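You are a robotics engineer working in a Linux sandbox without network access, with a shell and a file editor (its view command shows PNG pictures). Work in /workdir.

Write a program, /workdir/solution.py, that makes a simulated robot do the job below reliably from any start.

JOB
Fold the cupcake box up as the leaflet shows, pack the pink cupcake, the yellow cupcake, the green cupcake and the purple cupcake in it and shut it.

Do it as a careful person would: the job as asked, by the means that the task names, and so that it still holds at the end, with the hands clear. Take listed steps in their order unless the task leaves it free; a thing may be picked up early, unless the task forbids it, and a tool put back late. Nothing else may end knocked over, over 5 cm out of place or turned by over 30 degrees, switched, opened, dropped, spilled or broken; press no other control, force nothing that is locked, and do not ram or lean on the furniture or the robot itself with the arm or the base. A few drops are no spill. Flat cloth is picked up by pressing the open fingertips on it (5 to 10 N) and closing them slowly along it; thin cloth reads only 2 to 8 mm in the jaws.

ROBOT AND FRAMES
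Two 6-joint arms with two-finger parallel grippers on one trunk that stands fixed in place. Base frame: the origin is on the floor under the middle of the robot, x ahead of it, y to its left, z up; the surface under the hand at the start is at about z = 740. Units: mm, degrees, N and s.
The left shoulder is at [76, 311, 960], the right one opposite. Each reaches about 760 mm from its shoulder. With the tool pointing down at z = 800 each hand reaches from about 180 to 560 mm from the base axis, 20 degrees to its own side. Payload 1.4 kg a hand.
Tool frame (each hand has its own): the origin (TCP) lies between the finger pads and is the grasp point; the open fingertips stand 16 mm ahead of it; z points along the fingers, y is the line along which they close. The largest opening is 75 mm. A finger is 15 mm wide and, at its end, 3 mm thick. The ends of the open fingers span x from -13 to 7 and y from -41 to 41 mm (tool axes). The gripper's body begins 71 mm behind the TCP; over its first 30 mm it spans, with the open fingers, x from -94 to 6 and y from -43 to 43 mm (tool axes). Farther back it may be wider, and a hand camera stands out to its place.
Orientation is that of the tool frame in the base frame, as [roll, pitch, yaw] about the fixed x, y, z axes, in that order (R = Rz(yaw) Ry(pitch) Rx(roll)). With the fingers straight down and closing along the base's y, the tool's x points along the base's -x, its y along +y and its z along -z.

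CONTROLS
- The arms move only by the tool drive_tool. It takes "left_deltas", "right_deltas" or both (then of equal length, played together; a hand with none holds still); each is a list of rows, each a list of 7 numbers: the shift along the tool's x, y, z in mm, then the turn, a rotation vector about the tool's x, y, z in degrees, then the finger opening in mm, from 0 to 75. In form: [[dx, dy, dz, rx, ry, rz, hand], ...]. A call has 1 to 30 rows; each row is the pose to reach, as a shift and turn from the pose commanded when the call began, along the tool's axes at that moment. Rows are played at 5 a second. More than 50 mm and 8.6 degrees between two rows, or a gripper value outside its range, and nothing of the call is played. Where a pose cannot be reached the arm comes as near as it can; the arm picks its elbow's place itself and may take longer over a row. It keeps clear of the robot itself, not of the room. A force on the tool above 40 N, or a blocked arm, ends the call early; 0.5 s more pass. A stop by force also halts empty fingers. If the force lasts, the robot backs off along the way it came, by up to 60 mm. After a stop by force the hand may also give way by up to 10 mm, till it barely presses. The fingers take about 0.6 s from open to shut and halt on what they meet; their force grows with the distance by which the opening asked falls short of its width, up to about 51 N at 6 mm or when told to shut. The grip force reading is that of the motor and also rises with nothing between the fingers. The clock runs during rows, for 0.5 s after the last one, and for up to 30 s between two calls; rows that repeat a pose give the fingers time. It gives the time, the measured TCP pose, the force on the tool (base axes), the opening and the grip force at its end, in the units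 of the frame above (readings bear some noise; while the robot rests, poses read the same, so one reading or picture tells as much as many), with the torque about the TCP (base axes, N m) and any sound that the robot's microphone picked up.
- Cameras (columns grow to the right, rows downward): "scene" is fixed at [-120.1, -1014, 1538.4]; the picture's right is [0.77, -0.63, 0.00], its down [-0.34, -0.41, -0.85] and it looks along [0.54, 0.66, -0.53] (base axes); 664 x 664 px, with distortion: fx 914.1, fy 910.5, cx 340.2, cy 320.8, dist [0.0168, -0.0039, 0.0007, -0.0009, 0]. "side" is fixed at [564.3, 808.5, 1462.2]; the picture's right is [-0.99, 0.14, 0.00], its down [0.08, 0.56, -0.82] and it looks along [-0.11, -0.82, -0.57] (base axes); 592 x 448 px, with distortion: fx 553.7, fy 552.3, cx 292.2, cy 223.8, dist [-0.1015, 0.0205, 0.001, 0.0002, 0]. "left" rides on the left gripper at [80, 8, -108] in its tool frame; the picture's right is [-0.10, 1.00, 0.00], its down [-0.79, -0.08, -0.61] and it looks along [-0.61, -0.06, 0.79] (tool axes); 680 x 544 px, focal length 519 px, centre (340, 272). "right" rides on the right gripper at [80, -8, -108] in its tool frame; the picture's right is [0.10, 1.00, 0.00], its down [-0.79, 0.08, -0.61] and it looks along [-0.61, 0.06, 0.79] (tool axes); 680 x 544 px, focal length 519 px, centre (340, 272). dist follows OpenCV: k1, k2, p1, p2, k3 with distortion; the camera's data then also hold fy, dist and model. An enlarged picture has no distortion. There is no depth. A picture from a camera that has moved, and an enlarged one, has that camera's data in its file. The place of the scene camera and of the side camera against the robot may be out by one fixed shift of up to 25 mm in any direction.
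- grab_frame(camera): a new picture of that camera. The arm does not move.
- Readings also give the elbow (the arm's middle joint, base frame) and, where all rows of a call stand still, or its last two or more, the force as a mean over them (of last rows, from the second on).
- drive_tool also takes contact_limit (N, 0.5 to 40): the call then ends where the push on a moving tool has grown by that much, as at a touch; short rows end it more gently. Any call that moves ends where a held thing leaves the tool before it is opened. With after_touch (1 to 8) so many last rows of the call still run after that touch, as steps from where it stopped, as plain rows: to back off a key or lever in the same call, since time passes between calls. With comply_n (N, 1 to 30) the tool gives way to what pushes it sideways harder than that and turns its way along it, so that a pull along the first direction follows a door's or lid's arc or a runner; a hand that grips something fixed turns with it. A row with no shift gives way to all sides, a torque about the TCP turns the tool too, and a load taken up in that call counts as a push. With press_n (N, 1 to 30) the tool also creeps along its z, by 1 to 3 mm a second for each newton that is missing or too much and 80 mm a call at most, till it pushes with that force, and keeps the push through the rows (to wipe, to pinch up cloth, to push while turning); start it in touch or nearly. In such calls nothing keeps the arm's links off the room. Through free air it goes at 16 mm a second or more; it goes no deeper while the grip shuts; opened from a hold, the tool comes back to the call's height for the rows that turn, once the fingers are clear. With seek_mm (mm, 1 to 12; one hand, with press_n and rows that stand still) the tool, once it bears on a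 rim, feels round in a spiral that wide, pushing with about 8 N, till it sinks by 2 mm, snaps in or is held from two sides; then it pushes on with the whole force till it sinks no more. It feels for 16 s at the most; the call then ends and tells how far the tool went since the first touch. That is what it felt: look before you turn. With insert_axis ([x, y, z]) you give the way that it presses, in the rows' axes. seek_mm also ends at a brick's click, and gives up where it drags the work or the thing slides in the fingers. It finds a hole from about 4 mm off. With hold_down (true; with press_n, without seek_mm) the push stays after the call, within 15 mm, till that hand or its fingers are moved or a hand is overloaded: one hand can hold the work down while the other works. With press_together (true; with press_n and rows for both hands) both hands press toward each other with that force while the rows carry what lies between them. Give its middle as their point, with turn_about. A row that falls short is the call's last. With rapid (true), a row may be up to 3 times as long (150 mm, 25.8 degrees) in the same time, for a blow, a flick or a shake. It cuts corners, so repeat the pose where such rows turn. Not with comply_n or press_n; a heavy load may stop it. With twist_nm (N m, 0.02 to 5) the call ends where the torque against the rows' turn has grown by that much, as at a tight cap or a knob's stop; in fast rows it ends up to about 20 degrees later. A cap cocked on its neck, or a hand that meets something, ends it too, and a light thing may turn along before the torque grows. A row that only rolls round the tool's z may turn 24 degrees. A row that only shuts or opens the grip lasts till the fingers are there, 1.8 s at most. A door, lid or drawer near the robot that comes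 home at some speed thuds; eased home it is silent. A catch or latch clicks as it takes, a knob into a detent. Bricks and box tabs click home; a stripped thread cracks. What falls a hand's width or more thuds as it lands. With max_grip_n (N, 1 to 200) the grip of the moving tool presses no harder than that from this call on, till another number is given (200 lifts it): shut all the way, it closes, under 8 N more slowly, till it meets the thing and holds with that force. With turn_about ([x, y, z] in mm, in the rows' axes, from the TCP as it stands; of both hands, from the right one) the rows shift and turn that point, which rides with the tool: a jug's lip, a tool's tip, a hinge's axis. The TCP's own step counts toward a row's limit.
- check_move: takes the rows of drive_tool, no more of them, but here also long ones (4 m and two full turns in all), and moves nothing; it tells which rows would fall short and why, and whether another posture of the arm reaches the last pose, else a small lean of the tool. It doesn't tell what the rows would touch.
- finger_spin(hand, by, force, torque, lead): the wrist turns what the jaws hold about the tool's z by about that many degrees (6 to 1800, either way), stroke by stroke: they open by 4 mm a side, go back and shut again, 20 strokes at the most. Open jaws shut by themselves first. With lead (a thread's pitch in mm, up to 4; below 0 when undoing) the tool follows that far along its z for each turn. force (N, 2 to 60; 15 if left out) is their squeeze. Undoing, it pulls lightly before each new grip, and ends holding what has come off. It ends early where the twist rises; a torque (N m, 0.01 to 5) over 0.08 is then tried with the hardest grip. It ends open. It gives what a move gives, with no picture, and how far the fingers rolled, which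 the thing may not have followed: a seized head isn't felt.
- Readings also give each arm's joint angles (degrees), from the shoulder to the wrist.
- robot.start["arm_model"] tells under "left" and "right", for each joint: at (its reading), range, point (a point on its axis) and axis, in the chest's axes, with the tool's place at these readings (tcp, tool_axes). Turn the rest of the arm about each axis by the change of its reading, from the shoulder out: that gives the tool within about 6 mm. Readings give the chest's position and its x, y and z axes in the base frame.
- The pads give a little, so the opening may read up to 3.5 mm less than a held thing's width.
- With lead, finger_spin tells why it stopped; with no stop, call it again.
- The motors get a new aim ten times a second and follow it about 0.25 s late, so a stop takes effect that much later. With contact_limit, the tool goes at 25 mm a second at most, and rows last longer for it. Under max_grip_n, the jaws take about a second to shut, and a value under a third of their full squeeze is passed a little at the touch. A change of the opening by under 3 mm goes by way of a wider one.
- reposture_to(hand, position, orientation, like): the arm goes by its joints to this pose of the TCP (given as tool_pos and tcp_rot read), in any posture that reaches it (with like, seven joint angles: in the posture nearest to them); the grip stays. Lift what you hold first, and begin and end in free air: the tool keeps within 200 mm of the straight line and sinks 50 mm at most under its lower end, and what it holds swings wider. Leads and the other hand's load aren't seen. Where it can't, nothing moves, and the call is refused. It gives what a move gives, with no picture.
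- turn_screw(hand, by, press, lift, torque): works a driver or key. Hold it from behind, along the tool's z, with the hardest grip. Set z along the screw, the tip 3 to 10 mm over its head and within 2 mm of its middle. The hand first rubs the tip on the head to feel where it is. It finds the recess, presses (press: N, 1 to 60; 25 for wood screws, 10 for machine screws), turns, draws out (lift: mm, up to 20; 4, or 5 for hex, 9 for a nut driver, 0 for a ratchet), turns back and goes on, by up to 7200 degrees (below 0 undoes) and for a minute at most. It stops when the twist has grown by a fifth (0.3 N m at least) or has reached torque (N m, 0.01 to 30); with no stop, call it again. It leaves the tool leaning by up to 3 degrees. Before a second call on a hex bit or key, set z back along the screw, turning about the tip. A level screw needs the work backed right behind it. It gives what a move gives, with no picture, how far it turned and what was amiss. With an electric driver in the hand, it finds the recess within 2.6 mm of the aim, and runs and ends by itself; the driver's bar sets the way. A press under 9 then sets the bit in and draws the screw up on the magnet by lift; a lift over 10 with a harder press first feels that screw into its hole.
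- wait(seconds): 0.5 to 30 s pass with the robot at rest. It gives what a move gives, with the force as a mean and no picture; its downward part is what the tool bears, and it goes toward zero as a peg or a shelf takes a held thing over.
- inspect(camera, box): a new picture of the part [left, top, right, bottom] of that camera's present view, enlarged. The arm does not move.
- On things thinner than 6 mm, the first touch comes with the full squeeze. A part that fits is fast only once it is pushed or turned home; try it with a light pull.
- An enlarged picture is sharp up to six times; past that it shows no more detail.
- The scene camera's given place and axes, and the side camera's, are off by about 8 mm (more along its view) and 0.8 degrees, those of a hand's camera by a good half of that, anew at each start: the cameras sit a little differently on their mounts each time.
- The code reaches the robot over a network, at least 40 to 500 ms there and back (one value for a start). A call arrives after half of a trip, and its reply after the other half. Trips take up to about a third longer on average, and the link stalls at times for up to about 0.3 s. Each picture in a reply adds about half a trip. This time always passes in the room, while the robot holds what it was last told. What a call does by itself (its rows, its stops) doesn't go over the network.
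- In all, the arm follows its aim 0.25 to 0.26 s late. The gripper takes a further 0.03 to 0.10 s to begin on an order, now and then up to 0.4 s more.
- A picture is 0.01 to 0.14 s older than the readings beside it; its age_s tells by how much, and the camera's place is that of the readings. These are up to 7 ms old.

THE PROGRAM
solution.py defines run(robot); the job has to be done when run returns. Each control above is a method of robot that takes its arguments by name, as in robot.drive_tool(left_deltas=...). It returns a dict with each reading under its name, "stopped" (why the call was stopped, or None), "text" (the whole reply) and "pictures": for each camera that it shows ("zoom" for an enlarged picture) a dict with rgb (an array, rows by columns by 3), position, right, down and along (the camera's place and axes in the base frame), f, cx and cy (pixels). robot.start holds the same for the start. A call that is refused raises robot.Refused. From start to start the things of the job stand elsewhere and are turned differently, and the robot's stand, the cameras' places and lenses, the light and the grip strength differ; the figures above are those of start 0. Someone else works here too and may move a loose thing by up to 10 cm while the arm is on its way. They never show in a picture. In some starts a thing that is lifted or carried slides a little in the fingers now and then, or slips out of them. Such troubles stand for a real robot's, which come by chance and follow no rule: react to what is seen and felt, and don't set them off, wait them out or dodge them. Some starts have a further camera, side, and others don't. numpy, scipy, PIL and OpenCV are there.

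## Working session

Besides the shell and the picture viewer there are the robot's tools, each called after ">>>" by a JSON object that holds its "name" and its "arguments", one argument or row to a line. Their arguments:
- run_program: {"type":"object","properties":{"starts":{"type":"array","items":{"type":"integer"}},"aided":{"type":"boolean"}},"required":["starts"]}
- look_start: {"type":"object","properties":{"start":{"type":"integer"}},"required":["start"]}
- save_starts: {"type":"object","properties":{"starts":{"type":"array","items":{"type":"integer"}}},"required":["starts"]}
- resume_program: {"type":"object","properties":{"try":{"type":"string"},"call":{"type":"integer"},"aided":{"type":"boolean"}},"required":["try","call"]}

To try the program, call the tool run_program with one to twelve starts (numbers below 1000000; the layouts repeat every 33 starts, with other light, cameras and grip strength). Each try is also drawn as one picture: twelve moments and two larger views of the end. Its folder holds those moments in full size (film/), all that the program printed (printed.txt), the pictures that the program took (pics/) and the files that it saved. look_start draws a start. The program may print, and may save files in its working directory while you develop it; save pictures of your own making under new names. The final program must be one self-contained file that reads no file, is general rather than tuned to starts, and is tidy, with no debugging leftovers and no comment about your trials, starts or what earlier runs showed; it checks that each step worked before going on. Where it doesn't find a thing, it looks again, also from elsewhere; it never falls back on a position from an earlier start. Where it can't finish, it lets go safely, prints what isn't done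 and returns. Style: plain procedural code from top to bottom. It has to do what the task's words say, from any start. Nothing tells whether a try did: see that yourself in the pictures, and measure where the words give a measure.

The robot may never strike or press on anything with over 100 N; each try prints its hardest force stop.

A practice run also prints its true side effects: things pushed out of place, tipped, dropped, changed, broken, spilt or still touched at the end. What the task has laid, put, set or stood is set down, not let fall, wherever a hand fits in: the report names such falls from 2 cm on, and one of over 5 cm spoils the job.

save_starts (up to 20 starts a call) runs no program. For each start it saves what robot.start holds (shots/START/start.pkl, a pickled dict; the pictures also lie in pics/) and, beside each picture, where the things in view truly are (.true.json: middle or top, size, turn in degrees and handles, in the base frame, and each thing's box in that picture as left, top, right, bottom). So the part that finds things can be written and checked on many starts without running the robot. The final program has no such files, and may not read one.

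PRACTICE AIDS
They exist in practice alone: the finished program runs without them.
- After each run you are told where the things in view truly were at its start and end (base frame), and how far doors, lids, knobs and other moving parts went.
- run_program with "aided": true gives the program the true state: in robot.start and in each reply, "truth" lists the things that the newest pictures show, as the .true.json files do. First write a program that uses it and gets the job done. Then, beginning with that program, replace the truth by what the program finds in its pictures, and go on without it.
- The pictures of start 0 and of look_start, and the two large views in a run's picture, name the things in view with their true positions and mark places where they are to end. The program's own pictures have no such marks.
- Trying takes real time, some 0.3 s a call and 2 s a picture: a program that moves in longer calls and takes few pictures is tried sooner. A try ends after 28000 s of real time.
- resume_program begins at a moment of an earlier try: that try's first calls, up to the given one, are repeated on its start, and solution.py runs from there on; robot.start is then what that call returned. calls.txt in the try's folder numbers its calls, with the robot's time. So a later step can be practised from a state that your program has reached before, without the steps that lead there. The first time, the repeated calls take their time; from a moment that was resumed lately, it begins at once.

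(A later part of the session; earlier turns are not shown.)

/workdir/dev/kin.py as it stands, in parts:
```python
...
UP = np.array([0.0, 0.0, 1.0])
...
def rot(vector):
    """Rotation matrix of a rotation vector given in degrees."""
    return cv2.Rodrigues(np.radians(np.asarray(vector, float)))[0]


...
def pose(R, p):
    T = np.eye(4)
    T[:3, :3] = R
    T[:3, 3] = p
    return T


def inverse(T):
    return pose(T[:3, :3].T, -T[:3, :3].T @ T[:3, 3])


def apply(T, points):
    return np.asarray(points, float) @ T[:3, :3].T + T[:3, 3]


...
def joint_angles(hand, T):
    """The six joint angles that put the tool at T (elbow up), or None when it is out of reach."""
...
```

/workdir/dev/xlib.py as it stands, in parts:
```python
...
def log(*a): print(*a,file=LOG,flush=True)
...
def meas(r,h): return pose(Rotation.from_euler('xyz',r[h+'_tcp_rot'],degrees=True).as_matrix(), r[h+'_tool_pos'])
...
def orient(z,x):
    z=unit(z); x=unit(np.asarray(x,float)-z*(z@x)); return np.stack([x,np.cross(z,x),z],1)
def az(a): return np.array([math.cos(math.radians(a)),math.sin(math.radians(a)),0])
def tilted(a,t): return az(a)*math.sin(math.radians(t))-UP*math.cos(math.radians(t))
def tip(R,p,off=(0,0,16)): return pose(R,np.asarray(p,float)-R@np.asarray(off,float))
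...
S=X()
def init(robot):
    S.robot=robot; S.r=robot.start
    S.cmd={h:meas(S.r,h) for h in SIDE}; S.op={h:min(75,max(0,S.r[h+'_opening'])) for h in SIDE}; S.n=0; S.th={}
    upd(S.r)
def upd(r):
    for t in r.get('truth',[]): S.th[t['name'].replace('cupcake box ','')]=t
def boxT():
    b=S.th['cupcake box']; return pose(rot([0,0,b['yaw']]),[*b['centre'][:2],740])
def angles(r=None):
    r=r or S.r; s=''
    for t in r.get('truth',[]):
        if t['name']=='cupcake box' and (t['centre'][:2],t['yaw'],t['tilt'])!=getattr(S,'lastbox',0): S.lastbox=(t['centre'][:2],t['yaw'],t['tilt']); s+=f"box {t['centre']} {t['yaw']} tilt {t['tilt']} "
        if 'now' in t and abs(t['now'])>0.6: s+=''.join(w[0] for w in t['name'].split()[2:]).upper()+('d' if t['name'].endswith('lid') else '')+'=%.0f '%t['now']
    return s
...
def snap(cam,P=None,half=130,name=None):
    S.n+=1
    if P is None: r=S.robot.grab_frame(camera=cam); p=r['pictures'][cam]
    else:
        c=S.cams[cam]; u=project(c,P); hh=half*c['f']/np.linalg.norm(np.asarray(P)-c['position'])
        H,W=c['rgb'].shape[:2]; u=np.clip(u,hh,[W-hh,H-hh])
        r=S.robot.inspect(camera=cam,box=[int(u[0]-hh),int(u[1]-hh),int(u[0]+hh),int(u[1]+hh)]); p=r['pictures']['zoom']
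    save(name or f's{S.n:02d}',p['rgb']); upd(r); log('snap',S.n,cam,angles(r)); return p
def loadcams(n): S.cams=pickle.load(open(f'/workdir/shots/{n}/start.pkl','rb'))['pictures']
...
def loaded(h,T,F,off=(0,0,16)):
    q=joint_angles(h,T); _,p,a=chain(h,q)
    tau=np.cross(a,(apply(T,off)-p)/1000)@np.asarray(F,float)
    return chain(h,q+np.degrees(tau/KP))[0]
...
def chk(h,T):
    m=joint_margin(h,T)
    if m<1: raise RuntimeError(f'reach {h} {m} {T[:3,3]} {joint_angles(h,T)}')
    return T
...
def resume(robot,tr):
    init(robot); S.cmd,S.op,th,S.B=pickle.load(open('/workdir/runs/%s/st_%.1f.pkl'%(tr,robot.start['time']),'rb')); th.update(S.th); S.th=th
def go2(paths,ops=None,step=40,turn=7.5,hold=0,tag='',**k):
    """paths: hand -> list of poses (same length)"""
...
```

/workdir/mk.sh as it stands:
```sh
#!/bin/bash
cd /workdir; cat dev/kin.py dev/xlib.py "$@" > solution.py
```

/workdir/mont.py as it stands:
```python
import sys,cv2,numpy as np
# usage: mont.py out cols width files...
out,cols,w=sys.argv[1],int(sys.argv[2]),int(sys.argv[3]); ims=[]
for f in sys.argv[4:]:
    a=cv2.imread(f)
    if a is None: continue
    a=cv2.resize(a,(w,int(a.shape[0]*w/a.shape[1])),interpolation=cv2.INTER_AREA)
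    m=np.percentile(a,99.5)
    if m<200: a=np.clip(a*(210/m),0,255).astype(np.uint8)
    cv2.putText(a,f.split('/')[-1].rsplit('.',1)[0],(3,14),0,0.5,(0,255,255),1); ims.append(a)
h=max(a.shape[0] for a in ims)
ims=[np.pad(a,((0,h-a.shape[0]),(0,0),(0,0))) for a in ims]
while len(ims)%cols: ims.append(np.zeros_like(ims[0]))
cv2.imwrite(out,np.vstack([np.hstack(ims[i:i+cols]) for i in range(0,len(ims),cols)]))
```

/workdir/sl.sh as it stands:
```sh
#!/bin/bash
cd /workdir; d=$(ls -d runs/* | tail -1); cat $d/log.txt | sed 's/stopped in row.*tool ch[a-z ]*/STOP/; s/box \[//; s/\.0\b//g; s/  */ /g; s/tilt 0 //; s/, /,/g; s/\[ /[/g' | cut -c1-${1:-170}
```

View /workdir/pics/top.png

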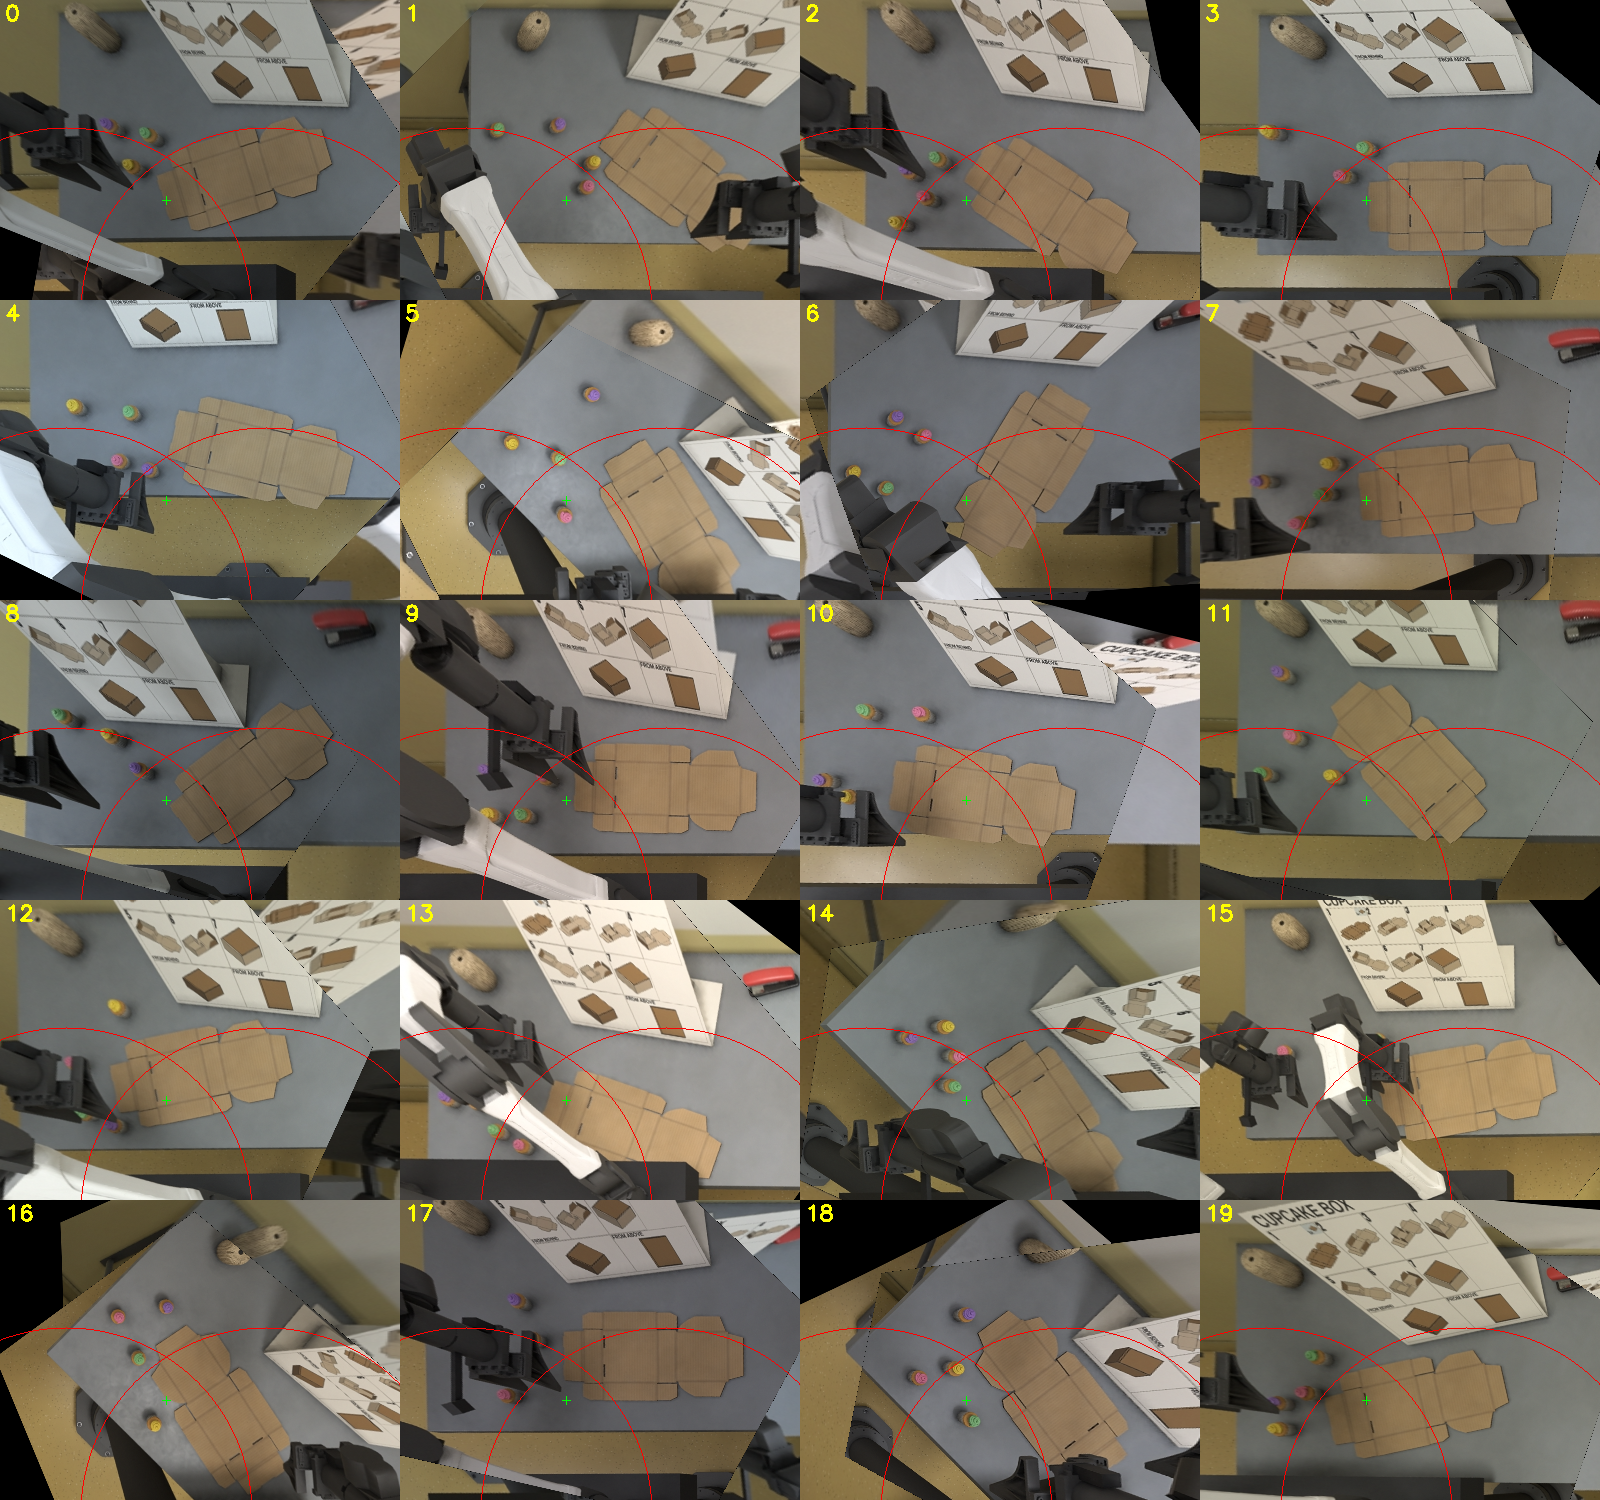

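```bash
cd /workdir; cat > dev/e7.py <<'EOF'
def blade(u,e,th,psi,gam):
    """tool x along e; tip leads along u by th; psi>0: rear vertex leads; gam>0: hand leans toward e."""
    n=np.cross(UP,u)@e   # +1 if e is left of u
    R=orient(-UP,e)
    R=rot(np.cross(UP,e)*gam)@R
    R=rot(UP*psi*n)@R
    return rot(np.cross(u,UP)*th)@R
def run(robot):
    init(robot); loadcams(12); B=S.B=boxT(); b=lambda *p: apply(B,p); d=lambda *v: B[:3,:3]@np.array(v,float)
    L,H='left','right'; u=d(-1,0,0); e=d(0,-1,0)
    RH=orient(tilted(90,12),az(200))
    R=blade(u,e,8,8,-6); sy=np.sign(R[:,1]@u); A=(-6.5,3*sy,16); Bv=(6.5,3*sy,16)
    log(R@A-R@Bv, u)
    go2({H:[pose(orient(-UP,az(180)),[400,-150,900]),tip(RH,b(0,30,40))],L:[pose(orient(-UP,az(150)),[330,200,950]),tip(R,b(142,-20,60),A)]},{L:0,H:0})
    TH=tip(RH,b(0,30,3)); T=tip(R,b(140,-20,0),A)
    go2({H:[TH]+[loaded(H,TH,[0,0,-f]) for f in (5,10,15,20)],L:[tip(R,b(140,-20,20),A),tip(R,b(140,-20,10),A),T,loaded(L,T,[0,0,-2],A),loaded(L,T,[0,0,-4],A)]},hold=2)
    z0=apply(inverse(B)@meas(S.r,L),A)[2]; TH=meas(S.r,H); log('z0',z0)
    hold=lambda f: loaded(H,TH,d(f,0,-22))
    P=lambda R,off,x,z,fx,fz: chk(L,loaded(L,tip(R,b(x,-20,z0+z),off),d(fx,0,fz),off))
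    go2({L:[P(R,A,x,0,-f,-1.5) for x,f in ((137,1),(134,1.5),(131,2),(130,4),(130,7),(130,10))],H:[hold(f) for f in (0,0,0,2,5,8)]},hold=1)
    snap(L)
    x0=apply(inverse(B)@meas(S.r,L),A)[0]; log('x0',x0)
    for gs in ((0,7),(14,21),(28,35)):
        go2({L:[P(blade(u,e,8,8+g*.4,g),A,x0,13*math.sin(math.radians(g)),-10,min(4.5,g*.25)) for g in gs],H:[hold(8)]*2})
        log(apply(inverse(B)@meas(S.r,L),A),apply(inverse(B)@meas(S.r,L),Bv))
    go2({L:[P(blade(u,e,th,ps,35),A,x0,7.5,-10,4.5) for th,ps in ((10,14),(12,7),(14,0))],H:[hold(8)]*3})
    snap(L)
    R=blade(u,e,14,0,35); C=(3,3.8*sy,11); r=x0-76.5
    for a in (15,25,35,45,60,75,90):
        c,s=math.cos(math.radians(a)),math.sin(math.radians(a)); ft=6.5; fr=max(0,7*(1-a/70))
        go2({L:[P(R,C,76.5+r*c,r*s,-fr*c-ft*s,-fr*s+ft*c)],H:[hold(fr*c+ft*s-1)]},hold=1)
        if S.th['right side']['now']<3: return
EOF
./mk.sh dev/e7.py
```

```text
(no output)
```

>>> {"name": "run_program", "arguments": {
  "starts": [12],
  "aided": true
}}

```text
start 12: the program ran to its end; ended at 11 s after 10 calls; force stops 0; side effects: cake box is still touched; cake box right side is still touched; picture: runs/020_start12/film.png
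truly, at the start (base frame, mm): cupcake box middle [460.0, -31.0, 741.0], turned -169.0 degrees; pink cupcake middle [489.0, 248.0, 761.0], turned -169.0 degrees; cupcake box inside top [460.0, -33.0, 743.0], turned -169.0 degrees; yellow cupcake middle [649.0, 124.0, 761.0], turned 170.0 degrees; green cupcake middle [346.0, 222.0, 761.0], turned 104.0 degrees; purple cupcake middle [311.0, 138.0, 761.0], turned -167.0 degrees; cupcake box right side middle [359.0, -50.0, 741.0], turned to -0.0 degrees (shut 90.0, open 0.0); cupcake box right front ear middle [339.0, 55.0, 741.0], turned to -0.0 degrees (shut 90.0, open 0.0); cupcake box right back ear middle [379.0, -156.0, 741.0], turned to 0.0 degrees (shut 90.0, open 0.0); cupcake box front wall middle [440.0, 75.0, 741.0], turned to -0.0 degrees (shut 90.0, open 0.0); cupcake box wall top middle [434.0, 105.0, 741.0], turned to -0.0 degrees (shut 90.0, open 0.0); cupcake box inner wall middle [428.0, 134.0, 741.0], turned to -0.0 degrees (shut 90.0, open 0.0); cupcake box back wall middle [480.0, -137.0, 741.0], turned to -0.0 degrees (shut 90.0, open 0.0); cupcake box right lid wing middle [409.0, -259.0, 741.0], turned to 0.0 degrees (shut 90.0, open 0.0); cupcake box left side middle [561.0, -12.0, 741.0], turned to -0.0 degrees (shut 90.0, open 0.0); cupcake box left front ear middle [541.0, 94.0, 741.0], turned to -0.0 degrees (shut 90.0, open 0.0)
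truly, at the end (base frame, mm): cupcake box middle [460.0, -31.0, 741.0], turned -169.0 degrees; pink cupcake middle [489.0, 248.0, 761.0], turned -169.0 degrees; cupcake box inside top [460.0, -33.0, 743.0], turned -169.0 degrees; yellow cupcake middle [649.0, 124.0, 761.0], turned 170.0 degrees; green cupcake middle [346.0, 222.0, 761.0], turned 104.0 degrees; purple cupcake middle [311.0, 138.0, 761.0], turned -167.0 degrees; cupcake box right side middle [359.0, -50.0, 742.0], turned to 0.7 degrees (shut 90.0, open 0.0); cupcake box back wall middle [480.0, -137.0, 741.0], turned to 0.1 degrees (shut 90.0, open 0.0); cupcake box right front ear middle [339.0, 55.0, 742.0], turned to -0.0 degrees (shut 90.0, open 0.0); cupcake box right back ear middle [379.0, -156.0, 742.0], turned to 0.1 degrees (shut 90.0, open 0.0); cupcake box left side middle [561.0, -12.0, 742.0], turned to 0.0 degrees (shut 90.0, open 0.0); cupcake box left back ear middle [581.0, -117.0, 741.0], turned to 0.1 degrees (shut 90.0, open 0.0); cupcake box front wall middle [440.0, 75.0, 742.0], turned to -0.0 degrees (shut 90.0, open 0.0); cupcake box lid middle [500.0, -239.0, 742.0], turned to -0.1 degrees (shut 90.0, open 0.0); cupcake box right lid wing middle [409.0, -259.0, 742.0], turned to 0.0 degrees (shut 90.0, open 0.0); cupcake box wall top middle [434.0, 105.0, 742.0], turned to -0.0 degrees (shut 90.0, open 0.0)
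truly, parts that move: cupcake box right side turns from 90 (shut) to 0 (open) degrees: -0 at the start, -0 to 0.7 on the way, 0.7 at the end; cupcake box right front ear turns from 90 (shut) to 0 (open) degrees: -0 at the start, -0 to -0 on the way, -0 at the end; cupcake box right back ear turns from 90 (shut) to 0 (open) degrees: 0 at the start, 0 to 0.1 on the way, 0.1 at the end; cupcake box front wall turns from 90 (shut) to 0 (open) degrees: -0 at the start, -0 to -0 on the way, -0 at the end; cupcake box wall top turns from 90 (shut) to 0 (open) degrees: -0 at the start, -0 to -0 on the way, -0 at the end; cupcake box inner wall turns from 90 (shut) to 0 (open) degrees: -0 at the start, -0 to -0 on the way, -0 at the end; cupcake box back wall turns from 90 (shut) to 0 (open) degrees: -0 at the start, -0 to 0.1 on the way, 0.1 at the end; cupcake box right lid wing turns from 90 (shut) to 0 (open) degrees: 0 at the start, 0 to 0 on the way, 0 at the end
```

```bash
cd /workdir; ./sl.sh
```

```text
[4.4 -12.2 -1.1] [1. 0.2 0. ]
 ODD ['right hand out of reach,approached as far as the arm can: row 12 (row 12: the arm would meet the other arm; short by 8 mm and 1 degrees)','the left forearm leant o
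 t3 r [1.7 35.3 49.5] F [2.5 0.8 0.2] 0.2 l [145.9 -28.2 59.8] F [-0.6 2.7 0.5] 0 460,-31,741] -169 
 t5 r [7.7 39.2 -0.7] F [0.5 0.4 -17.2] 0.2 l [144.8 -25.2 3. ] F [0.3 -0.6 -5.8] 0 
z0 2.902027294543773
 ODD ['left hand out of reach,approached as far as the arm can: row 5 (row 5: the arm would meet the other arm; short by 10 mm and 2 degrees)','right hand out of reach,ap
 t7 l [123.8 -25. 3.5] F [-3.3 -0.7 -0.6] 0 r [10.4 39.1 -1.1] F [2.4 1.2 -19.2] 0.2 
snap 1 left 
x0 119.8239978071033
 ODD ['left hand out of reach,approached as far as the arm can: row 2 (row 2: the arm would meet the other arm; short by 6 mm and 5 degrees)']
 t8 l [123.1 -25.2 2. ] F [-5.1 -1.4 -0.9] 0 r [10.3 39. -1.1] F [3.6 0.1 -19.3] 0.2 
[119.3 -19.2 2.5] [121.2 -32.1 2.4]
 ODD ['left hand out of reach,approached as far as the arm can: row 1 (row 1: the arm would meet the other arm; short by 6 mm and 5 degrees)']
 t9 l [123.1 -25.2 1.9] F [-5.2 -0.9 -0.9] 0 r [10.3 39. -1.1] F [2.9 0.8 -19.4] 0.2 
[119.3 -19.2 2.4] [121.2 -32.1 2.3]
 ODD ['left hand out of reach,approached as far as the arm can: row 1 (row 1: the arm would meet the other arm; short by 2 mm and 4 degrees)']
 t10 l [123.1 -25.2 1.9] F [-5.4 -2.2 -0.6] 0 r [10.3 39. -1.1] F [3.5 1.2 -19.8] 0.2 
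[119.3 -19.2 2.4] [121.2 -32.1 2.3]
 ODD ['left hand out of reach,approached as far as the arm can: row 1 (row 1: the arm would meet the other arm; short by 1 mm and 4 degrees)']
 t10 l [123.2 -25.2 1.9] F [-5.4 -0.8 -0.2] 0 r [10.3 39. -1.1] F [2.7 0.6 -19.7] 0.2 
snap 2 left 
 t11 l [124.4 -18.7 2.3] F [-3.4 0.7 -0.4] 0 r [8.3 39.8 -1. ] F [1.7 1. -18.5] 0.2 RS=1 
```

```bash
cd /workdir; grep ODD runs/020_start12/log.txt | head -2; ls runs/020_start12/film; python3 mont.py pics/m.png 3 600 runs/020_start12/s0[12].jpg $(ls runs/020_start12/film/* | tail -1)
```

```text
   ODD ['right hand out of reach, approached as far as the arm can: row 12 (row 12: the arm would meet the other arm; short by 8.0 mm and 1.0 degrees)', 'the left forearm leant on something, up to 8 N']
   ODD ['left hand out of reach, approached as far as the arm can: row 5 (row 5: the arm would meet the other arm; short by 10.0 mm and 2.0 degrees)', 'right hand out of reach, approached as far as the arm can: row 5 (row 5: the arm would meet the other arm; short by 18.0 mm and 4.0 degrees)']
00_0s.png
01_0s.png
02_5s.png
03_5s.png
04_5s.png
05_5s.png
06_10s.png
07_10s.png
08_10s.png
09_10s.png
10_11s.png
11_11s.png
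```

View /workdir/pics/m.png

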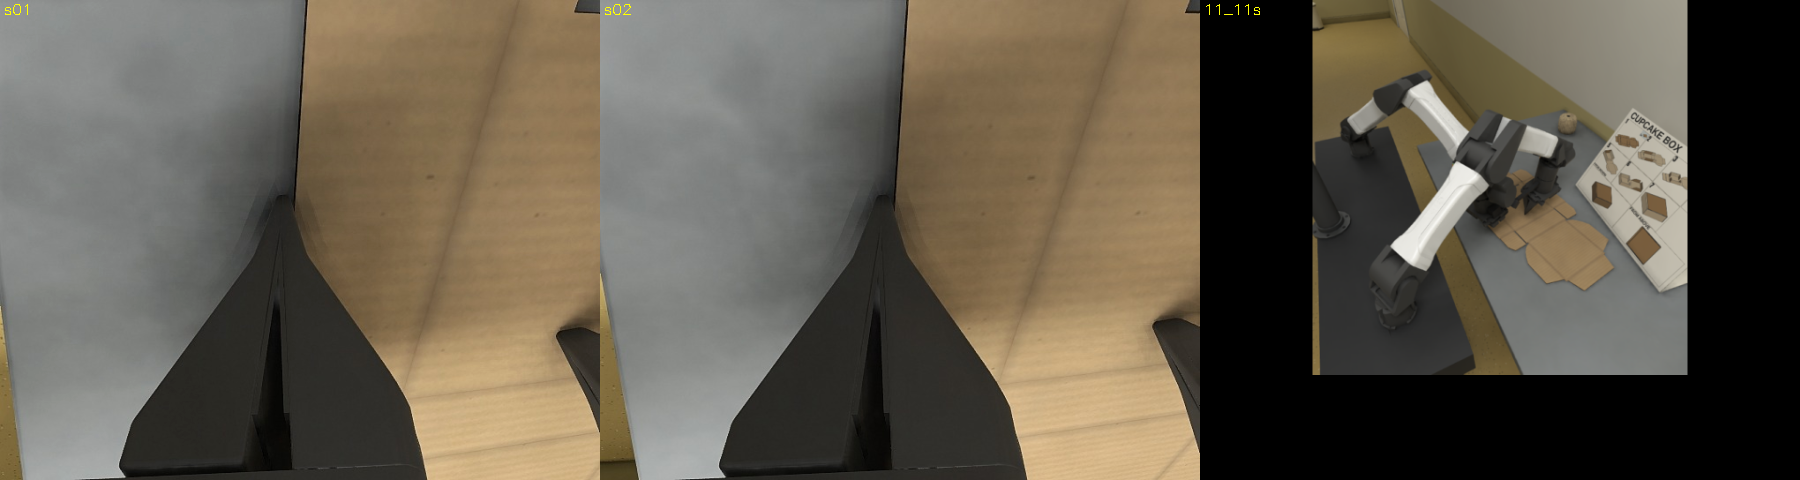

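```bash
cd /workdir
cat > dev/e6.py <<'EOF'
def run(robot):
    resume(robot,'017_start12'); loadcams(12); B=S.B; b=lambda *p: apply(B,p); d=lambda *v: B[:3,:3]@np.array(v,float)
    h='right'
    def Rt(phi): # hand leans inward (-x) by phi
        return orient(-UP*math.cos(math.radians(phi))+d(1,0,0)*math.sin(math.radians(phi)),d(0,-1,0))
    sy=np.sign(Rt(0)[:,1]@d(1,0,0)); thumb=lambda w:(0,-sy*w/2,16); outer=lambda w:(0,sy*w/2,16)
    level=-2.8
    w=S.r[h+'_opening']; p=apply(meas(S.r,h),thumb(w)); p[2]=744
    for g in (25,32,40):
        go2({h:[loaded(h,tip(Rt(level-1),p,thumb(w)),[0,0,-28],(0,0,16))]},hold=2,max_grip_n=g); log(g,S.r['right_gripper_force'])
    for phi in (0,2,4,6,8,10,13,16,20,25,30):
        w=S.r[h+'_opening']
        go2({h:[loaded(h,tip(Rt(level+phi),p,thumb(w)),[0,0,-28],thumb(w-25))]},tag=None); log(phi,S.r['right_opening'],S.r['right_gripper_force'],S.th['right side']['now'],apply(inverse(B)@meas(S.r,h),outer(w)),apply(inverse(B)@meas(S.r,h),thumb(w)),S.r['right_moment'])
        if S.r[h+'_opening']<45: break
EOF
./mk.sh dev/e6.py
```

```text
(no output)
```

>>> {"name": "resume_program", "arguments": {
  "try": "017_start12",
  "call": 11,
  "aided": true
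}}

```text
start 12: the program ran to its end; ended at 25 s after 4 calls; force stops 0; side effects: cake box right side is still touched; picture: runs/021_start12/film.png
truly, at the start (base frame, mm): cupcake box middle [460.0, -31.0, 741.0], turned -169.0 degrees; pink cupcake middle [489.0, 248.0, 761.0], turned -169.0 degrees; cupcake box inside top [460.0, -33.0, 743.0], turned -169.0 degrees; yellow cupcake middle [649.0, 124.0, 761.0], turned 170.0 degrees; green cupcake middle [346.0, 222.0, 761.0], turned 104.0 degrees; purple cupcake middle [311.0, 138.0, 761.0], turned -167.0 degrees; cupcake box right side middle [359.0, -50.0, 741.0], turned to -0.0 degrees (shut 90.0, open 0.0); cupcake box right front ear middle [339.0, 55.0, 741.0], turned to -0.0 degrees (shut 90.0, open 0.0); cupcake box right back ear middle [379.0, -156.0, 741.0], turned to 0.0 degrees (shut 90.0, open 0.0); cupcake box front wall middle [440.0, 75.0, 741.0], turned to -0.0 degrees (shut 90.0, open 0.0); cupcake box wall top middle [434.0, 105.0, 741.0], turned to -0.0 degrees (shut 90.0, open 0.0); cupcake box inner wall middle [428.0, 134.0, 741.0], turned to -0.0 degrees (shut 90.0, open 0.0); cupcake box back wall middle [480.0, -137.0, 741.0], turned to -0.0 degrees (shut 90.0, open 0.0); cupcake box right lid wing middle [409.0, -259.0, 741.0], turned to 0.0 degrees (shut 90.0, open 0.0); cupcake box left side middle [561.0, -12.0, 741.0], turned to -0.0 degrees (shut 90.0, open 0.0); cupcake box left front ear middle [541.0, 94.0, 741.0], turned to -0.0 degrees (shut 90.0, open 0.0)
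truly, at the end (base frame, mm): cupcake box middle [464.0, -31.0, 741.0], turned -169.0 degrees; pink cupcake middle [489.0, 248.0, 761.0], turned -169.0 degrees; cupcake box inside top [465.0, -33.0, 743.0], turned -169.0 degrees; yellow cupcake middle [649.0, 124.0, 761.0], turned 170.0 degrees; green cupcake middle [346.0, 222.0, 761.0], turned 104.0 degrees; purple cupcake middle [311.0, 138.0, 761.0], turned -167.0 degrees; cupcake box right side middle [363.0, -50.0, 744.0], turned to 6.0 degrees (shut 90.0, open 0.0); cupcake box right back ear middle [383.0, -156.0, 744.0], turned to 0.1 degrees (shut 90.0, open 0.0); cupcake box right front ear middle [343.0, 55.0, 744.0], turned to 0.1 degrees (shut 90.0, open 0.0); cupcake box back wall middle [485.0, -137.0, 742.0], turned to 0.3 degrees (shut 90.0, open 0.0); cupcake box front wall middle [444.0, 75.0, 742.0], turned to 1.0 degrees (shut 90.0, open 0.0); cupcake box wall top middle [438.0, 105.0, 743.0], turned to 0.1 degrees (shut 90.0, open 0.0); cupcake box right lid wing middle [414.0, -259.0, 742.0], turned to 0.0 degrees (shut 90.0, open 0.0); cupcake box inner wall middle [433.0, 134.0, 743.0], turned to -0.0 degrees (shut 90.0, open 0.0); cupcake box left side middle [566.0, -12.0, 742.0], turned to -0.0 degrees (shut 90.0, open 0.0); cupcake box lid middle [504.0, -239.0, 742.0], turned to -0.3 degrees (shut 90.0, open 0.0)
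truly, parts that move: cupcake box right side turns from 90 (shut) to 0 (open) degrees: -0 at the start, -0 to 6 on the way, 6 at the end; cupcake box right front ear turns from 90 (shut) to 0 (open) degrees: -0 at the start, -0 to 0.1 on the way, 0.1 at the end; cupcake box right back ear turns from 90 (shut) to 0 (open) degrees: 0 at the start, 0 to 0.1 on the way, 0.1 at the end; cupcake box front wall turns from 90 (shut) to 0 (open) degrees: -0 at the start, -0 to 1 on the way, 1 at the end; cupcake box wall top turns from 90 (shut) to 0 (open) degrees: -0 at the start, -0 to 0.1 on the way, 0.1 at the end; cupcake box inner wall turns from 90 (shut) to 0 (open) degrees: -0 at the start, -0 to -0 on the way, -0 at the end; cupcake box back wall turns from 90 (shut) to 0 (open) degrees: -0 at the start, -0 to 0.3 on the way, 0.3 at the end; cupcake box right lid wing turns from 90 (shut) to 0 (open) degrees: 0 at the start, 0 to 0 on the way, 0 at the end
```

```bash
cd /workdir; ./sl.sh
```

```text
 t22 r [106.9 4.6 -4.4] F [-1.5 0.1 -25.5] 61.8 459,-31,741] -169 
25 20.5
 t23 r [110.4 6.2 -3.3] F [-1.3 -0.3 -24.6] 43.8 464,-31,741] -169 RS=3 FW=1 
32 16.4
 t24 r [110.8 6.6 -3.4] F [-1.4 -1. -26.6] 42 RS=3 FW=1 
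40 30.4
0 42.2 29.8 6 [131.9 7.5 -2.9] [89.9 7.2 -3.5] [0.31,-0.82,-0.15]
```

```bash
cd /workdir; cat > dev/e8.py <<'EOF'
def run(robot):
    init(robot); loadcams(10); B=S.B=boxT(); b=lambda *p: apply(B,p); d=lambda *v: B[:3,:3]@np.array(v,float)
    h='right'
    def Rt(phi): # hand leans inward (-x) by phi
        return orient(-UP*math.cos(math.radians(phi))+d(1,0,0)*math.sin(math.radians(phi)),d(0,1,0))
    sy=np.sign(Rt(0)[:,1]@d(1,0,0)); thumb=lambda w:(0,-sy*w/2,16); outer=lambda w:(0,sy*w/2,16)
    go2({h:[tip(Rt(0),b(60,50,120),thumb(75)),tip(Rt(-10),b(60,50,30),thumb(75))]},hold=1)
    T=tip(Rt(-10),b(60,50,3),thumb(75))
    go2({h:[T]+[loaded(h,T,[0,0,-f],thumb(75)) for f in (5,10,15,20)]},hold=1)
    snap(h)
    go2({h:[S.cmd[h]]},{h:0},hold=2,max_grip_n=14); log(S.r['right_gripper_force'])
    snap(h)
    w=S.r[h+'_opening']; p=apply(meas(S.r,h),thumb(w)); p[2]=744
    for phi in (-8,-6,-4,-2,0,3,6,10,15,20,25,30):
        w=S.r[h+'_opening']
        go2({h:[loaded(h,tip(Rt(phi),p,thumb(w)),[0,0,-22],thumb(w))]},tag=None); log(phi,S.r['right_opening'],S.r['right_gripper_force'],S.th['right side']['now'],apply(inverse(B)@meas(S.r,h),outer(w)),apply(inverse(B)@meas(S.r,h),thumb(w)),'M %.2f'%((np.array(S.r['right_moment'])+np.cross((meas(S.r,h)[:3,3]-apply(meas(S.r,h),thumb(w)))/1000,S.r['right_wrist_force']))@d(0,1,0)))
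        if S.r[h+'_opening']<45: break
    snap(h)
    go2({h:[tip(Rt(phi),p+[0,0,2],thumb(w))]},{h:75},hold=2)
    r=robot.wait(seconds=3); log(angles(r))
EOF
./mk.sh dev/e8.py
```

```text
(no output)
```

>>> {"name": "run_program", "arguments": {
  "starts": [10],
  "aided": true
}}

```text
start 10: the program ran to its end; ended at 30 s after 20 calls; force stops 0; side effects: cake box is still touched; picture: runs/022_start10/film.png
truly, at the start (base frame, mm): cupcake box middle [413.0, -6.0, 741.0], turned 173.0 degrees; pink cupcake middle [633.0, 80.0, 761.0], turned -125.0 degrees; cupcake box inside top [413.0, -8.0, 743.0], turned 173.0 degrees; yellow cupcake middle [400.0, 282.0, 761.0], turned 117.0 degrees; green cupcake middle [640.0, 235.0, 761.0], turned -166.0 degrees; purple cupcake middle [444.0, 352.0, 761.0], turned 5.0 degrees; cupcake box right back ear middle [297.0, -99.0, 741.0], turned to 0.0 degrees (shut 90.0, open 0.0); cupcake box right side middle [311.0, 7.0, 741.0], turned to -0.0 degrees (shut 90.0, open 0.0); cupcake box back wall middle [399.0, -113.0, 741.0], turned to -0.0 degrees (shut 90.0, open 0.0); cupcake box right lid wing middle [293.0, -207.0, 741.0], turned to 0.0 degrees (shut 90.0, open 0.0); cupcake box right front ear middle [325.0, 114.0, 741.0], turned to -0.0 degrees (shut 90.0, open 0.0); cupcake box lid middle [385.0, -215.0, 741.0], turned to -0.0 degrees (shut 90.0, open 0.0); cupcake box front wall middle [427.0, 101.0, 741.0], turned to -0.0 degrees (shut 90.0, open 0.0); cupcake box inner wall middle [435.0, 160.0, 741.0], turned to -0.0 degrees (shut 90.0, open 0.0); cupcake box wall top middle [431.0, 131.0, 741.0], turned to -0.0 degrees (shut 90.0, open 0.0); cupcake box left back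 ear middle [501.0, -126.0, 741.0], turned to 0.0 degrees (shut 90.0, open 0.0)
truly, at the end (base frame, mm): cupcake box middle [420.0, -7.0, 741.0], turned 172.0 degrees; pink cupcake middle [633.0, 80.0, 761.0], turned -125.0 degrees; cupcake box inside top [419.0, -8.0, 743.0], turned 172.0 degrees; yellow cupcake middle [400.0, 282.0, 761.0], turned 117.0 degrees; green cupcake middle [640.0, 235.0, 761.0], turned -166.0 degrees; purple cupcake middle [444.0, 352.0, 761.0], turned 5.0 degrees; cupcake box right back ear middle [305.0, -100.0, 750.0], turned to 0.1 degrees (shut 90.0, open 0.0); cupcake box right side middle [319.0, 7.0, 750.0], turned to 18.5 degrees (shut 90.0, open 0.0); cupcake box back wall middle [405.0, -114.0, 741.0], turned to 0.0 degrees (shut 90.0, open 0.0); cupcake box right front ear middle [333.0, 113.0, 750.0], turned to -0.0 degrees (shut 90.0, open 0.0); cupcake box right lid wing middle [299.0, -207.0, 741.0], turned to 0.0 degrees (shut 90.0, open 0.0); cupcake box lid middle [391.0, -216.0, 741.0], turned to -0.0 degrees (shut 90.0, open 0.0); cupcake box front wall middle [434.0, 101.0, 742.0], turned to 0.3 degrees (shut 90.0, open 0.0); cupcake box left back ear middle [507.0, -127.0, 742.0], turned to 0.1 degrees (shut 90.0, open 0.0); cupcake box left side middle [522.0, -20.0, 742.0], turned to 0.1 degrees (shut 90.0, open 0.0); cupcake box wall top middle [438.0, 130.0, 742.0], turned to -0.0 degrees (shut 90.0, open 0.0)
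truly, parts that move: cupcake box right back ear turns from 90 (shut) to 0 (open) degrees: 0 at the start, 0 to 0.1 on the way, 0.1 at the end; cupcake box right side turns from 90 (shut) to 0 (open) degrees: -0 at the start, -0 to 43.8 on the way, 18.5 at the end; cupcake box back wall turns from 90 (shut) to 0 (open) degrees: -0 at the start, -0 to 0.3 on the way, 0 at the end; cupcake box right lid wing turns from 90 (shut) to 0 (open) degrees: 0 at the start, 0 to 0 on the way, 0 at the end; cupcake box right front ear turns from 90 (shut) to 0 (open) degrees: -0 at the start, -0 to -0 on the way, -0 at the end; cupcake box lid turns from 90 (shut) to 0 (open) degrees: -0 at the start, -0.3 to -0 on the way, -0 at the end; cupcake box front wall turns from 90 (shut) to 0 (open) degrees: -0 at the start, -0 to 0.3 on the way, 0.3 at the end; cupcake box inner wall turns from 90 (shut) to 0 (open) degrees: -0 at the start, -0 to -0 on the way, -0 at the end
```

```bash
cd /workdir; ./sl.sh;  d=$(ls -d runs/* | tail -1); python3 mont.py pics/m.png 3 500 $d/s0*.jpg
```

```text
 t4 r [96.6 47.4 26.3] F [-0.3 -0. -1.4] 75.1 413,-6,741] 173 
 t6 r [100.7 49.6 -4.8] F [0.1 -0.7 -19.2] 75.1 
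snap 1 right 
 t12 r [98.9 49.5 -4.7] F [-1.3 -0.2 -19.7] 68.9 412,-6,741] 173 
13.4
snap 2 right 
-8 68.9 14.1 1 [133. 49.8 -9.6] [64.8 50.1 0.6] M 0.06
-6 68.8 13.4 3.6 [132.7 50. -7.3] [64.3 50.1 0.7] M 0.09
-4 68.8 12.9 6.1 [132.5 50.1 -5.1] [63.9 50.2 0.6] M 0.26
-2 68.7 12.2 8.8 [132.5 50.2 -2.7] [63.8 50.3 0.8] M 0.22
0 68.6 11.1 11.1 [132.1 50.4 -1. ] [63.4 50.4 0.4] M 0.28
3 68.3 9.5 14.9 [131.8 49.9 2.6] [63.2 49.8 0.6] M 0.37
6 67.8 15.2 19.6 [130.8 50.3 6.7] [62.7 50.2 1. ] M 0.14
10 67.6 12.1 24.9 [129.2 50.4 11. ] [62.1 50.2 0.9] M 0.27
15 65.2 9.3 31.7 [128. 50.3 16.9] [62.3 50. 0.9] M 0.13
20 63.7 9.2 37.9 [124.8 50.6 21.3] [63. 50.3 0.6] M 0.19
25 52.7 7 40.8 [124.4 50.3 25.9] [66.7 49.7 -1.1] M 0.08
30 48.5 15.1 43.8 [117.7 50.9 26.8] [72.3 50.3 0. ] M 0.15
snap 3 right 417,-6,741] 172 RS=44 
 t26 r [94. 50.8 24.3] F [-1.6 0.4 0. ] 74.4 420,-7,741] 172 RS=18 
RS=18 
```

View /workdir/pics/m.png

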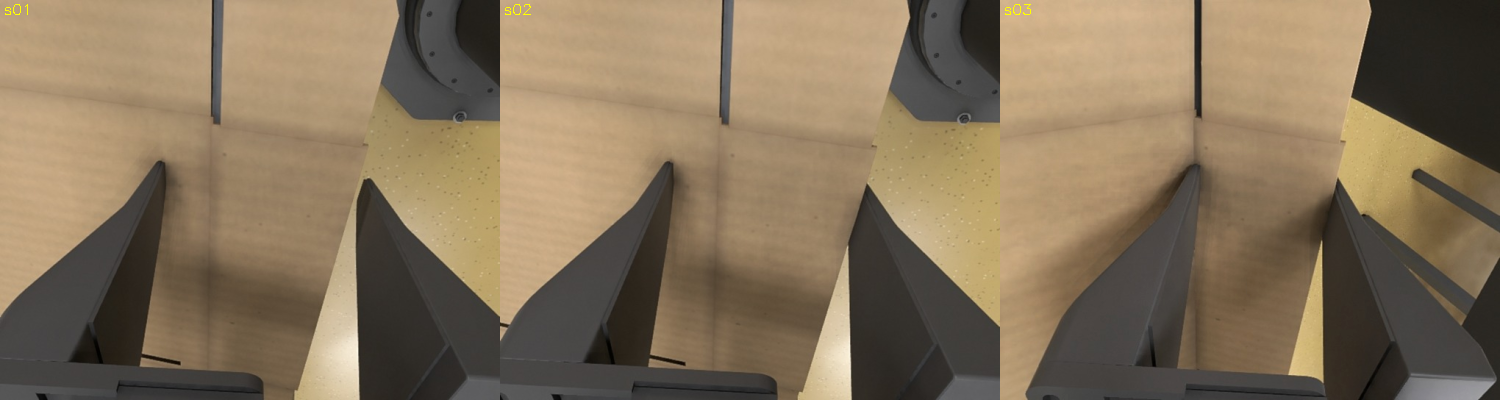

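```bash
cd /workdir
cat > dev/e9.py <<'EOF'
def run(robot):
    resume(robot,'022_start10'); loadcams(10); B=S.B=boxT(); b=lambda *p: apply(B,p); d=lambda *v: B[:3,:3]@np.array(v,float)
    h='right'
    R0=orient(d(0,-math.sin(math.radians(25)),-math.cos(math.radians(25))),d(0,1,0))
    def T(a,r=36,dz=0):
        return pose(rot(d(0,1,0)*(90-a))@R0,b(79+r*math.cos(math.radians(a)),10,dz+r*math.sin(math.radians(a))))
    for a in (45,90,120,140): log(a,joint_angles(h,T(a)))
    go2({h:[T(100,110),T(70,110),T(45,100,-10)]},{h:60},max_grip_n=200)
    go2({h:[T(45,42,-12)]},{h:60},hold=1)
    go2({h:[T(45,42,-6)]},{h:0},hold=1); snap(h)
    a0=45
    for a in (60,90,110,125,140):
        go2({h:[loaded(h,T(x,42),[0,0,-5]) for x in np.linspace(a0,a,4)]},hold=1); top=S.th['right side']['now']
        go2({h:[T(a-15,42)]},{h:45},hold=1,tag=None); log('fold',top,'rest',S.th['right side']['now'])
        r=robot.wait(seconds=10); upd(r); log('  after 10s',S.th['right side']['now'])
        a0=S.th['right side']['now']; B=S.B=boxT()
        go2({h:[T(max(a0,45),42)]},tag=None); go2({h:[S.cmd[h]]},{h:0},tag=None)
EOF
./mk.sh dev/e9.py
```

```text
(no output)
```

>>> {"name": "resume_program", "arguments": {
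  "try": "022_start10",
  "call": 19,
  "aided": true
}}

```text
start 10: the program crashed; ended at 92 s after 24 calls; force stops 0; side effects: cake box right side is still touched; picture: runs/023_start10/film.png
truly, at the start (base frame, mm): cupcake box middle [413.0, -6.0, 741.0], turned 173.0 degrees; pink cupcake middle [633.0, 80.0, 761.0], turned -125.0 degrees; cupcake box inside top [413.0, -8.0, 743.0], turned 173.0 degrees; yellow cupcake middle [400.0, 282.0, 761.0], turned 117.0 degrees; green cupcake middle [640.0, 235.0, 761.0], turned -166.0 degrees; purple cupcake middle [444.0, 352.0, 761.0], turned 5.0 degrees; cupcake box right back ear middle [297.0, -99.0, 741.0], turned to 0.0 degrees (shut 90.0, open 0.0); cupcake box right side middle [311.0, 7.0, 741.0], turned to -0.0 degrees (shut 90.0, open 0.0); cupcake box back wall middle [399.0, -113.0, 741.0], turned to -0.0 degrees (shut 90.0, open 0.0); cupcake box right lid wing middle [293.0, -207.0, 741.0], turned to 0.0 degrees (shut 90.0, open 0.0); cupcake box right front ear middle [325.0, 114.0, 741.0], turned to -0.0 degrees (shut 90.0, open 0.0); cupcake box lid middle [385.0, -215.0, 741.0], turned to -0.0 degrees (shut 90.0, open 0.0); cupcake box front wall middle [427.0, 101.0, 741.0], turned to -0.0 degrees (shut 90.0, open 0.0); cupcake box inner wall middle [435.0, 160.0, 741.0], turned to -0.0 degrees (shut 90.0, open 0.0); cupcake box wall top middle [431.0, 131.0, 741.0], turned to -0.0 degrees (shut 90.0, open 0.0); cupcake box left back ear middle [501.0, -126.0, 741.0], turned to 0.0 degrees (shut 90.0, open 0.0)
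truly, at the end (base frame, mm): cupcake box middle [464.0, -2.0, 741.0], turned 170.0 degrees; pink cupcake middle [633.0, 80.0, 761.0], turned -125.0 degrees; cupcake box inside top [463.0, -3.0, 743.0], turned 170.0 degrees; yellow cupcake middle [400.0, 282.0, 761.0], turned 117.0 degrees; green cupcake middle [640.0, 235.0, 761.0], turned -166.0 degrees; purple cupcake middle [444.0, 352.0, 761.0], turned 5.0 degrees; cupcake box right side middle [367.0, 15.0, 757.0], turned to 35.6 degrees (shut 90.0, open 0.0); cupcake box right back ear middle [349.0, -91.0, 757.0], turned to 0.1 degrees (shut 90.0, open 0.0); cupcake box right front ear middle [385.0, 121.0, 757.0], turned to 0.8 degrees (shut 90.0, open 0.0); cupcake box back wall middle [445.0, -108.0, 741.0], turned to 0.0 degrees (shut 90.0, open 0.0); cupcake box front wall middle [482.0, 105.0, 742.0], turned to 0.3 degrees (shut 90.0, open 0.0); cupcake box right lid wing middle [337.0, -198.0, 742.0], turned to 0.4 degrees (shut 90.0, open 0.0); cupcake box wall top middle [487.0, 134.0, 742.0], turned to -0.0 degrees (shut 90.0, open 0.0); cupcake box lid middle [428.0, -210.0, 742.0], turned to -0.0 degrees (shut 90.0, open 0.0); cupcake box inner wall middle [492.0, 164.0, 742.0], turned to -0.0 degrees (shut 90.0, open 0.0); cupcake box left side middle [565.0, -19.0, 742.0], turned to 0.6 degrees (shut 90.0, open 0.0)
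truly, parts that move: cupcake box right back ear turns from 90 (shut) to 0 (open) degrees: 0 at the start, 0 to 0.1 on the way, 0.1 at the end; cupcake box right side turns from 90 (shut) to 0 (open) degrees: -0 at the start, -0 to 56.8 on the way, 35.6 at the end; cupcake box back wall turns from 90 (shut) to 0 (open) degrees: -0 at the start, -0 to 0.4 on the way, 0 at the end; cupcake box right lid wing turns from 90 (shut) to 0 (open) degrees: 0 at the start, 0 to 0.4 on the way, 0.4 at the end; cupcake box right front ear turns from 90 (shut) to 0 (open) degrees: -0 at the start, -0 to 1 on the way, 0.8 at the end; cupcake box lid turns from 90 (shut) to 0 (open) degrees: -0 at the start, -0.4 to -0 on the way, -0 at the end; cupcake box front wall turns from 90 (shut) to 0 (open) degrees: -0 at the start, -0 to 1.1 on the way, 0.3 at the end; cupcake box inner wall turns from 90 (shut) to 0 (open) degrees: -0 at the start, -0 to -0 on the way, -0 at the end
Traceback (most recent call last):
  File "solution.py", line 239, in run
    go2({h:[loaded(h,T(x,42),[0,0,-5]) for x in np.linspace(a0,a,4)]},hold=1); top=S.th['right side']['now']
            ~~~~~~^^^^^^^^^^^^^^^^^^^^
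  File "solution.py", line 186, in loaded
    q=joint_angles(h,T); _,p,a=chain(h,q)
                               ~~~~~^^^^^
  File "solution.py", line 84, in chain
    azimuth = math.radians(-s * q[0])
                                ~^^^
TypeError: 'NoneType' object is not subscriptable
```

```bash
cd /workdir; ./sl.sh
```

```text
45 [65. 35.5 137.3 -35.4 119.3 -39.1]
90 [43.7 33.6 111. 15.3 74.8 -35.6]
120 [33.5 55.1 76.9 52.3 51.9 -43.2]
140 [29.3 83.3 32.5 91.1 40.8 -53.4]
 t30 r [139.6 1.9 51.4] F [-0.5 1. -0.8] 59.4 420,-7,741] 172 RS=18 
 t31 r [103.1 2.9 10.9] F [-4.8 -3.8 -5.5] 59.4 RS=18 
 t32 r [117.1 3.7 7.9] F [-15.7 -4. -9.9] 16.4 413,-4,743] 173 tilt 1 RS=12 FW=1 
snap 1 right RS=12 FW=1 
 t34 r [85.7 -2. 33.6] F [-1.5 -0.1 -6.3] 2 433,-7,741] 170 RS=57 RFE=1 
fold 56.8 rest 25.2
 after 10s 25.2
 ODD ["right hand out of reach,approached as far as the arm can: row 2 (row 2: the arm would meet the robot's body; short by 13 mm and 6 degrees)"]
 t48 r [92.4 1.6 28.8] F [-0.1 -0.9 -3.9] 2.1 465,-9,741] 170 RS=36 RFE=1 
 ODD ["right hand out of reach,approached as far as the arm can: row 1 (row 1: the arm would meet the robot's body; short by 7 mm and 6 degrees)"]
fold 36.1 rest 25.3
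 after 10s 25.3
 ODD ["right hand out of reach,approached as far as the arm can: row 1 (row 1: the arm would meet the robot's body; short by 3 mm and 7 degrees)"]
 ODD ["right hand out of reach,approached as far as the arm can: row 1 (row 1: the arm would meet the robot's body; short by 14 mm and 6 degrees)"]
 t63 r [114.8 8.6 28.2] F [-0.6 -1.1 -4.8] 1.8 464,-4,741] 171 RS=36 RFE=1 
 ODD ["right hand out of reach,approached as far as the arm can: row 1 (row 1: the arm would meet the robot's body; short by 11 mm and 7 degrees)"]
fold 35.8 rest 25.4
 after 10s 25.4
 ODD ["right hand out of reach,approached as far as the arm can: row 1 (row 1: the arm would meet the robot's body; short by 5 mm and 7 degrees)"]
 ODD ["right hand out of reach,approached as far as the arm can: row 1 (row 1: the arm would meet the robot's body; short by 14 mm and 6 degrees)"]
 t78 r [113.4 8.2 29. ] F [0.1 -1.6 -4.5] 2.1 464,-3,741] 170 RS=36 RFE=1 
 ODD ["right hand out of reach,approached as far as the arm can: row 1 (row 1: the arm would meet the robot's body; short by 15 mm and 7 degrees)"]
fold 35.9 rest 25.3
 after 10s 25.3
 ODD ["right hand out of reach,approached as far as the arm can: row 1 (row 1: the arm would meet the robot's body; short by 5 mm and 7 degrees)"]
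```

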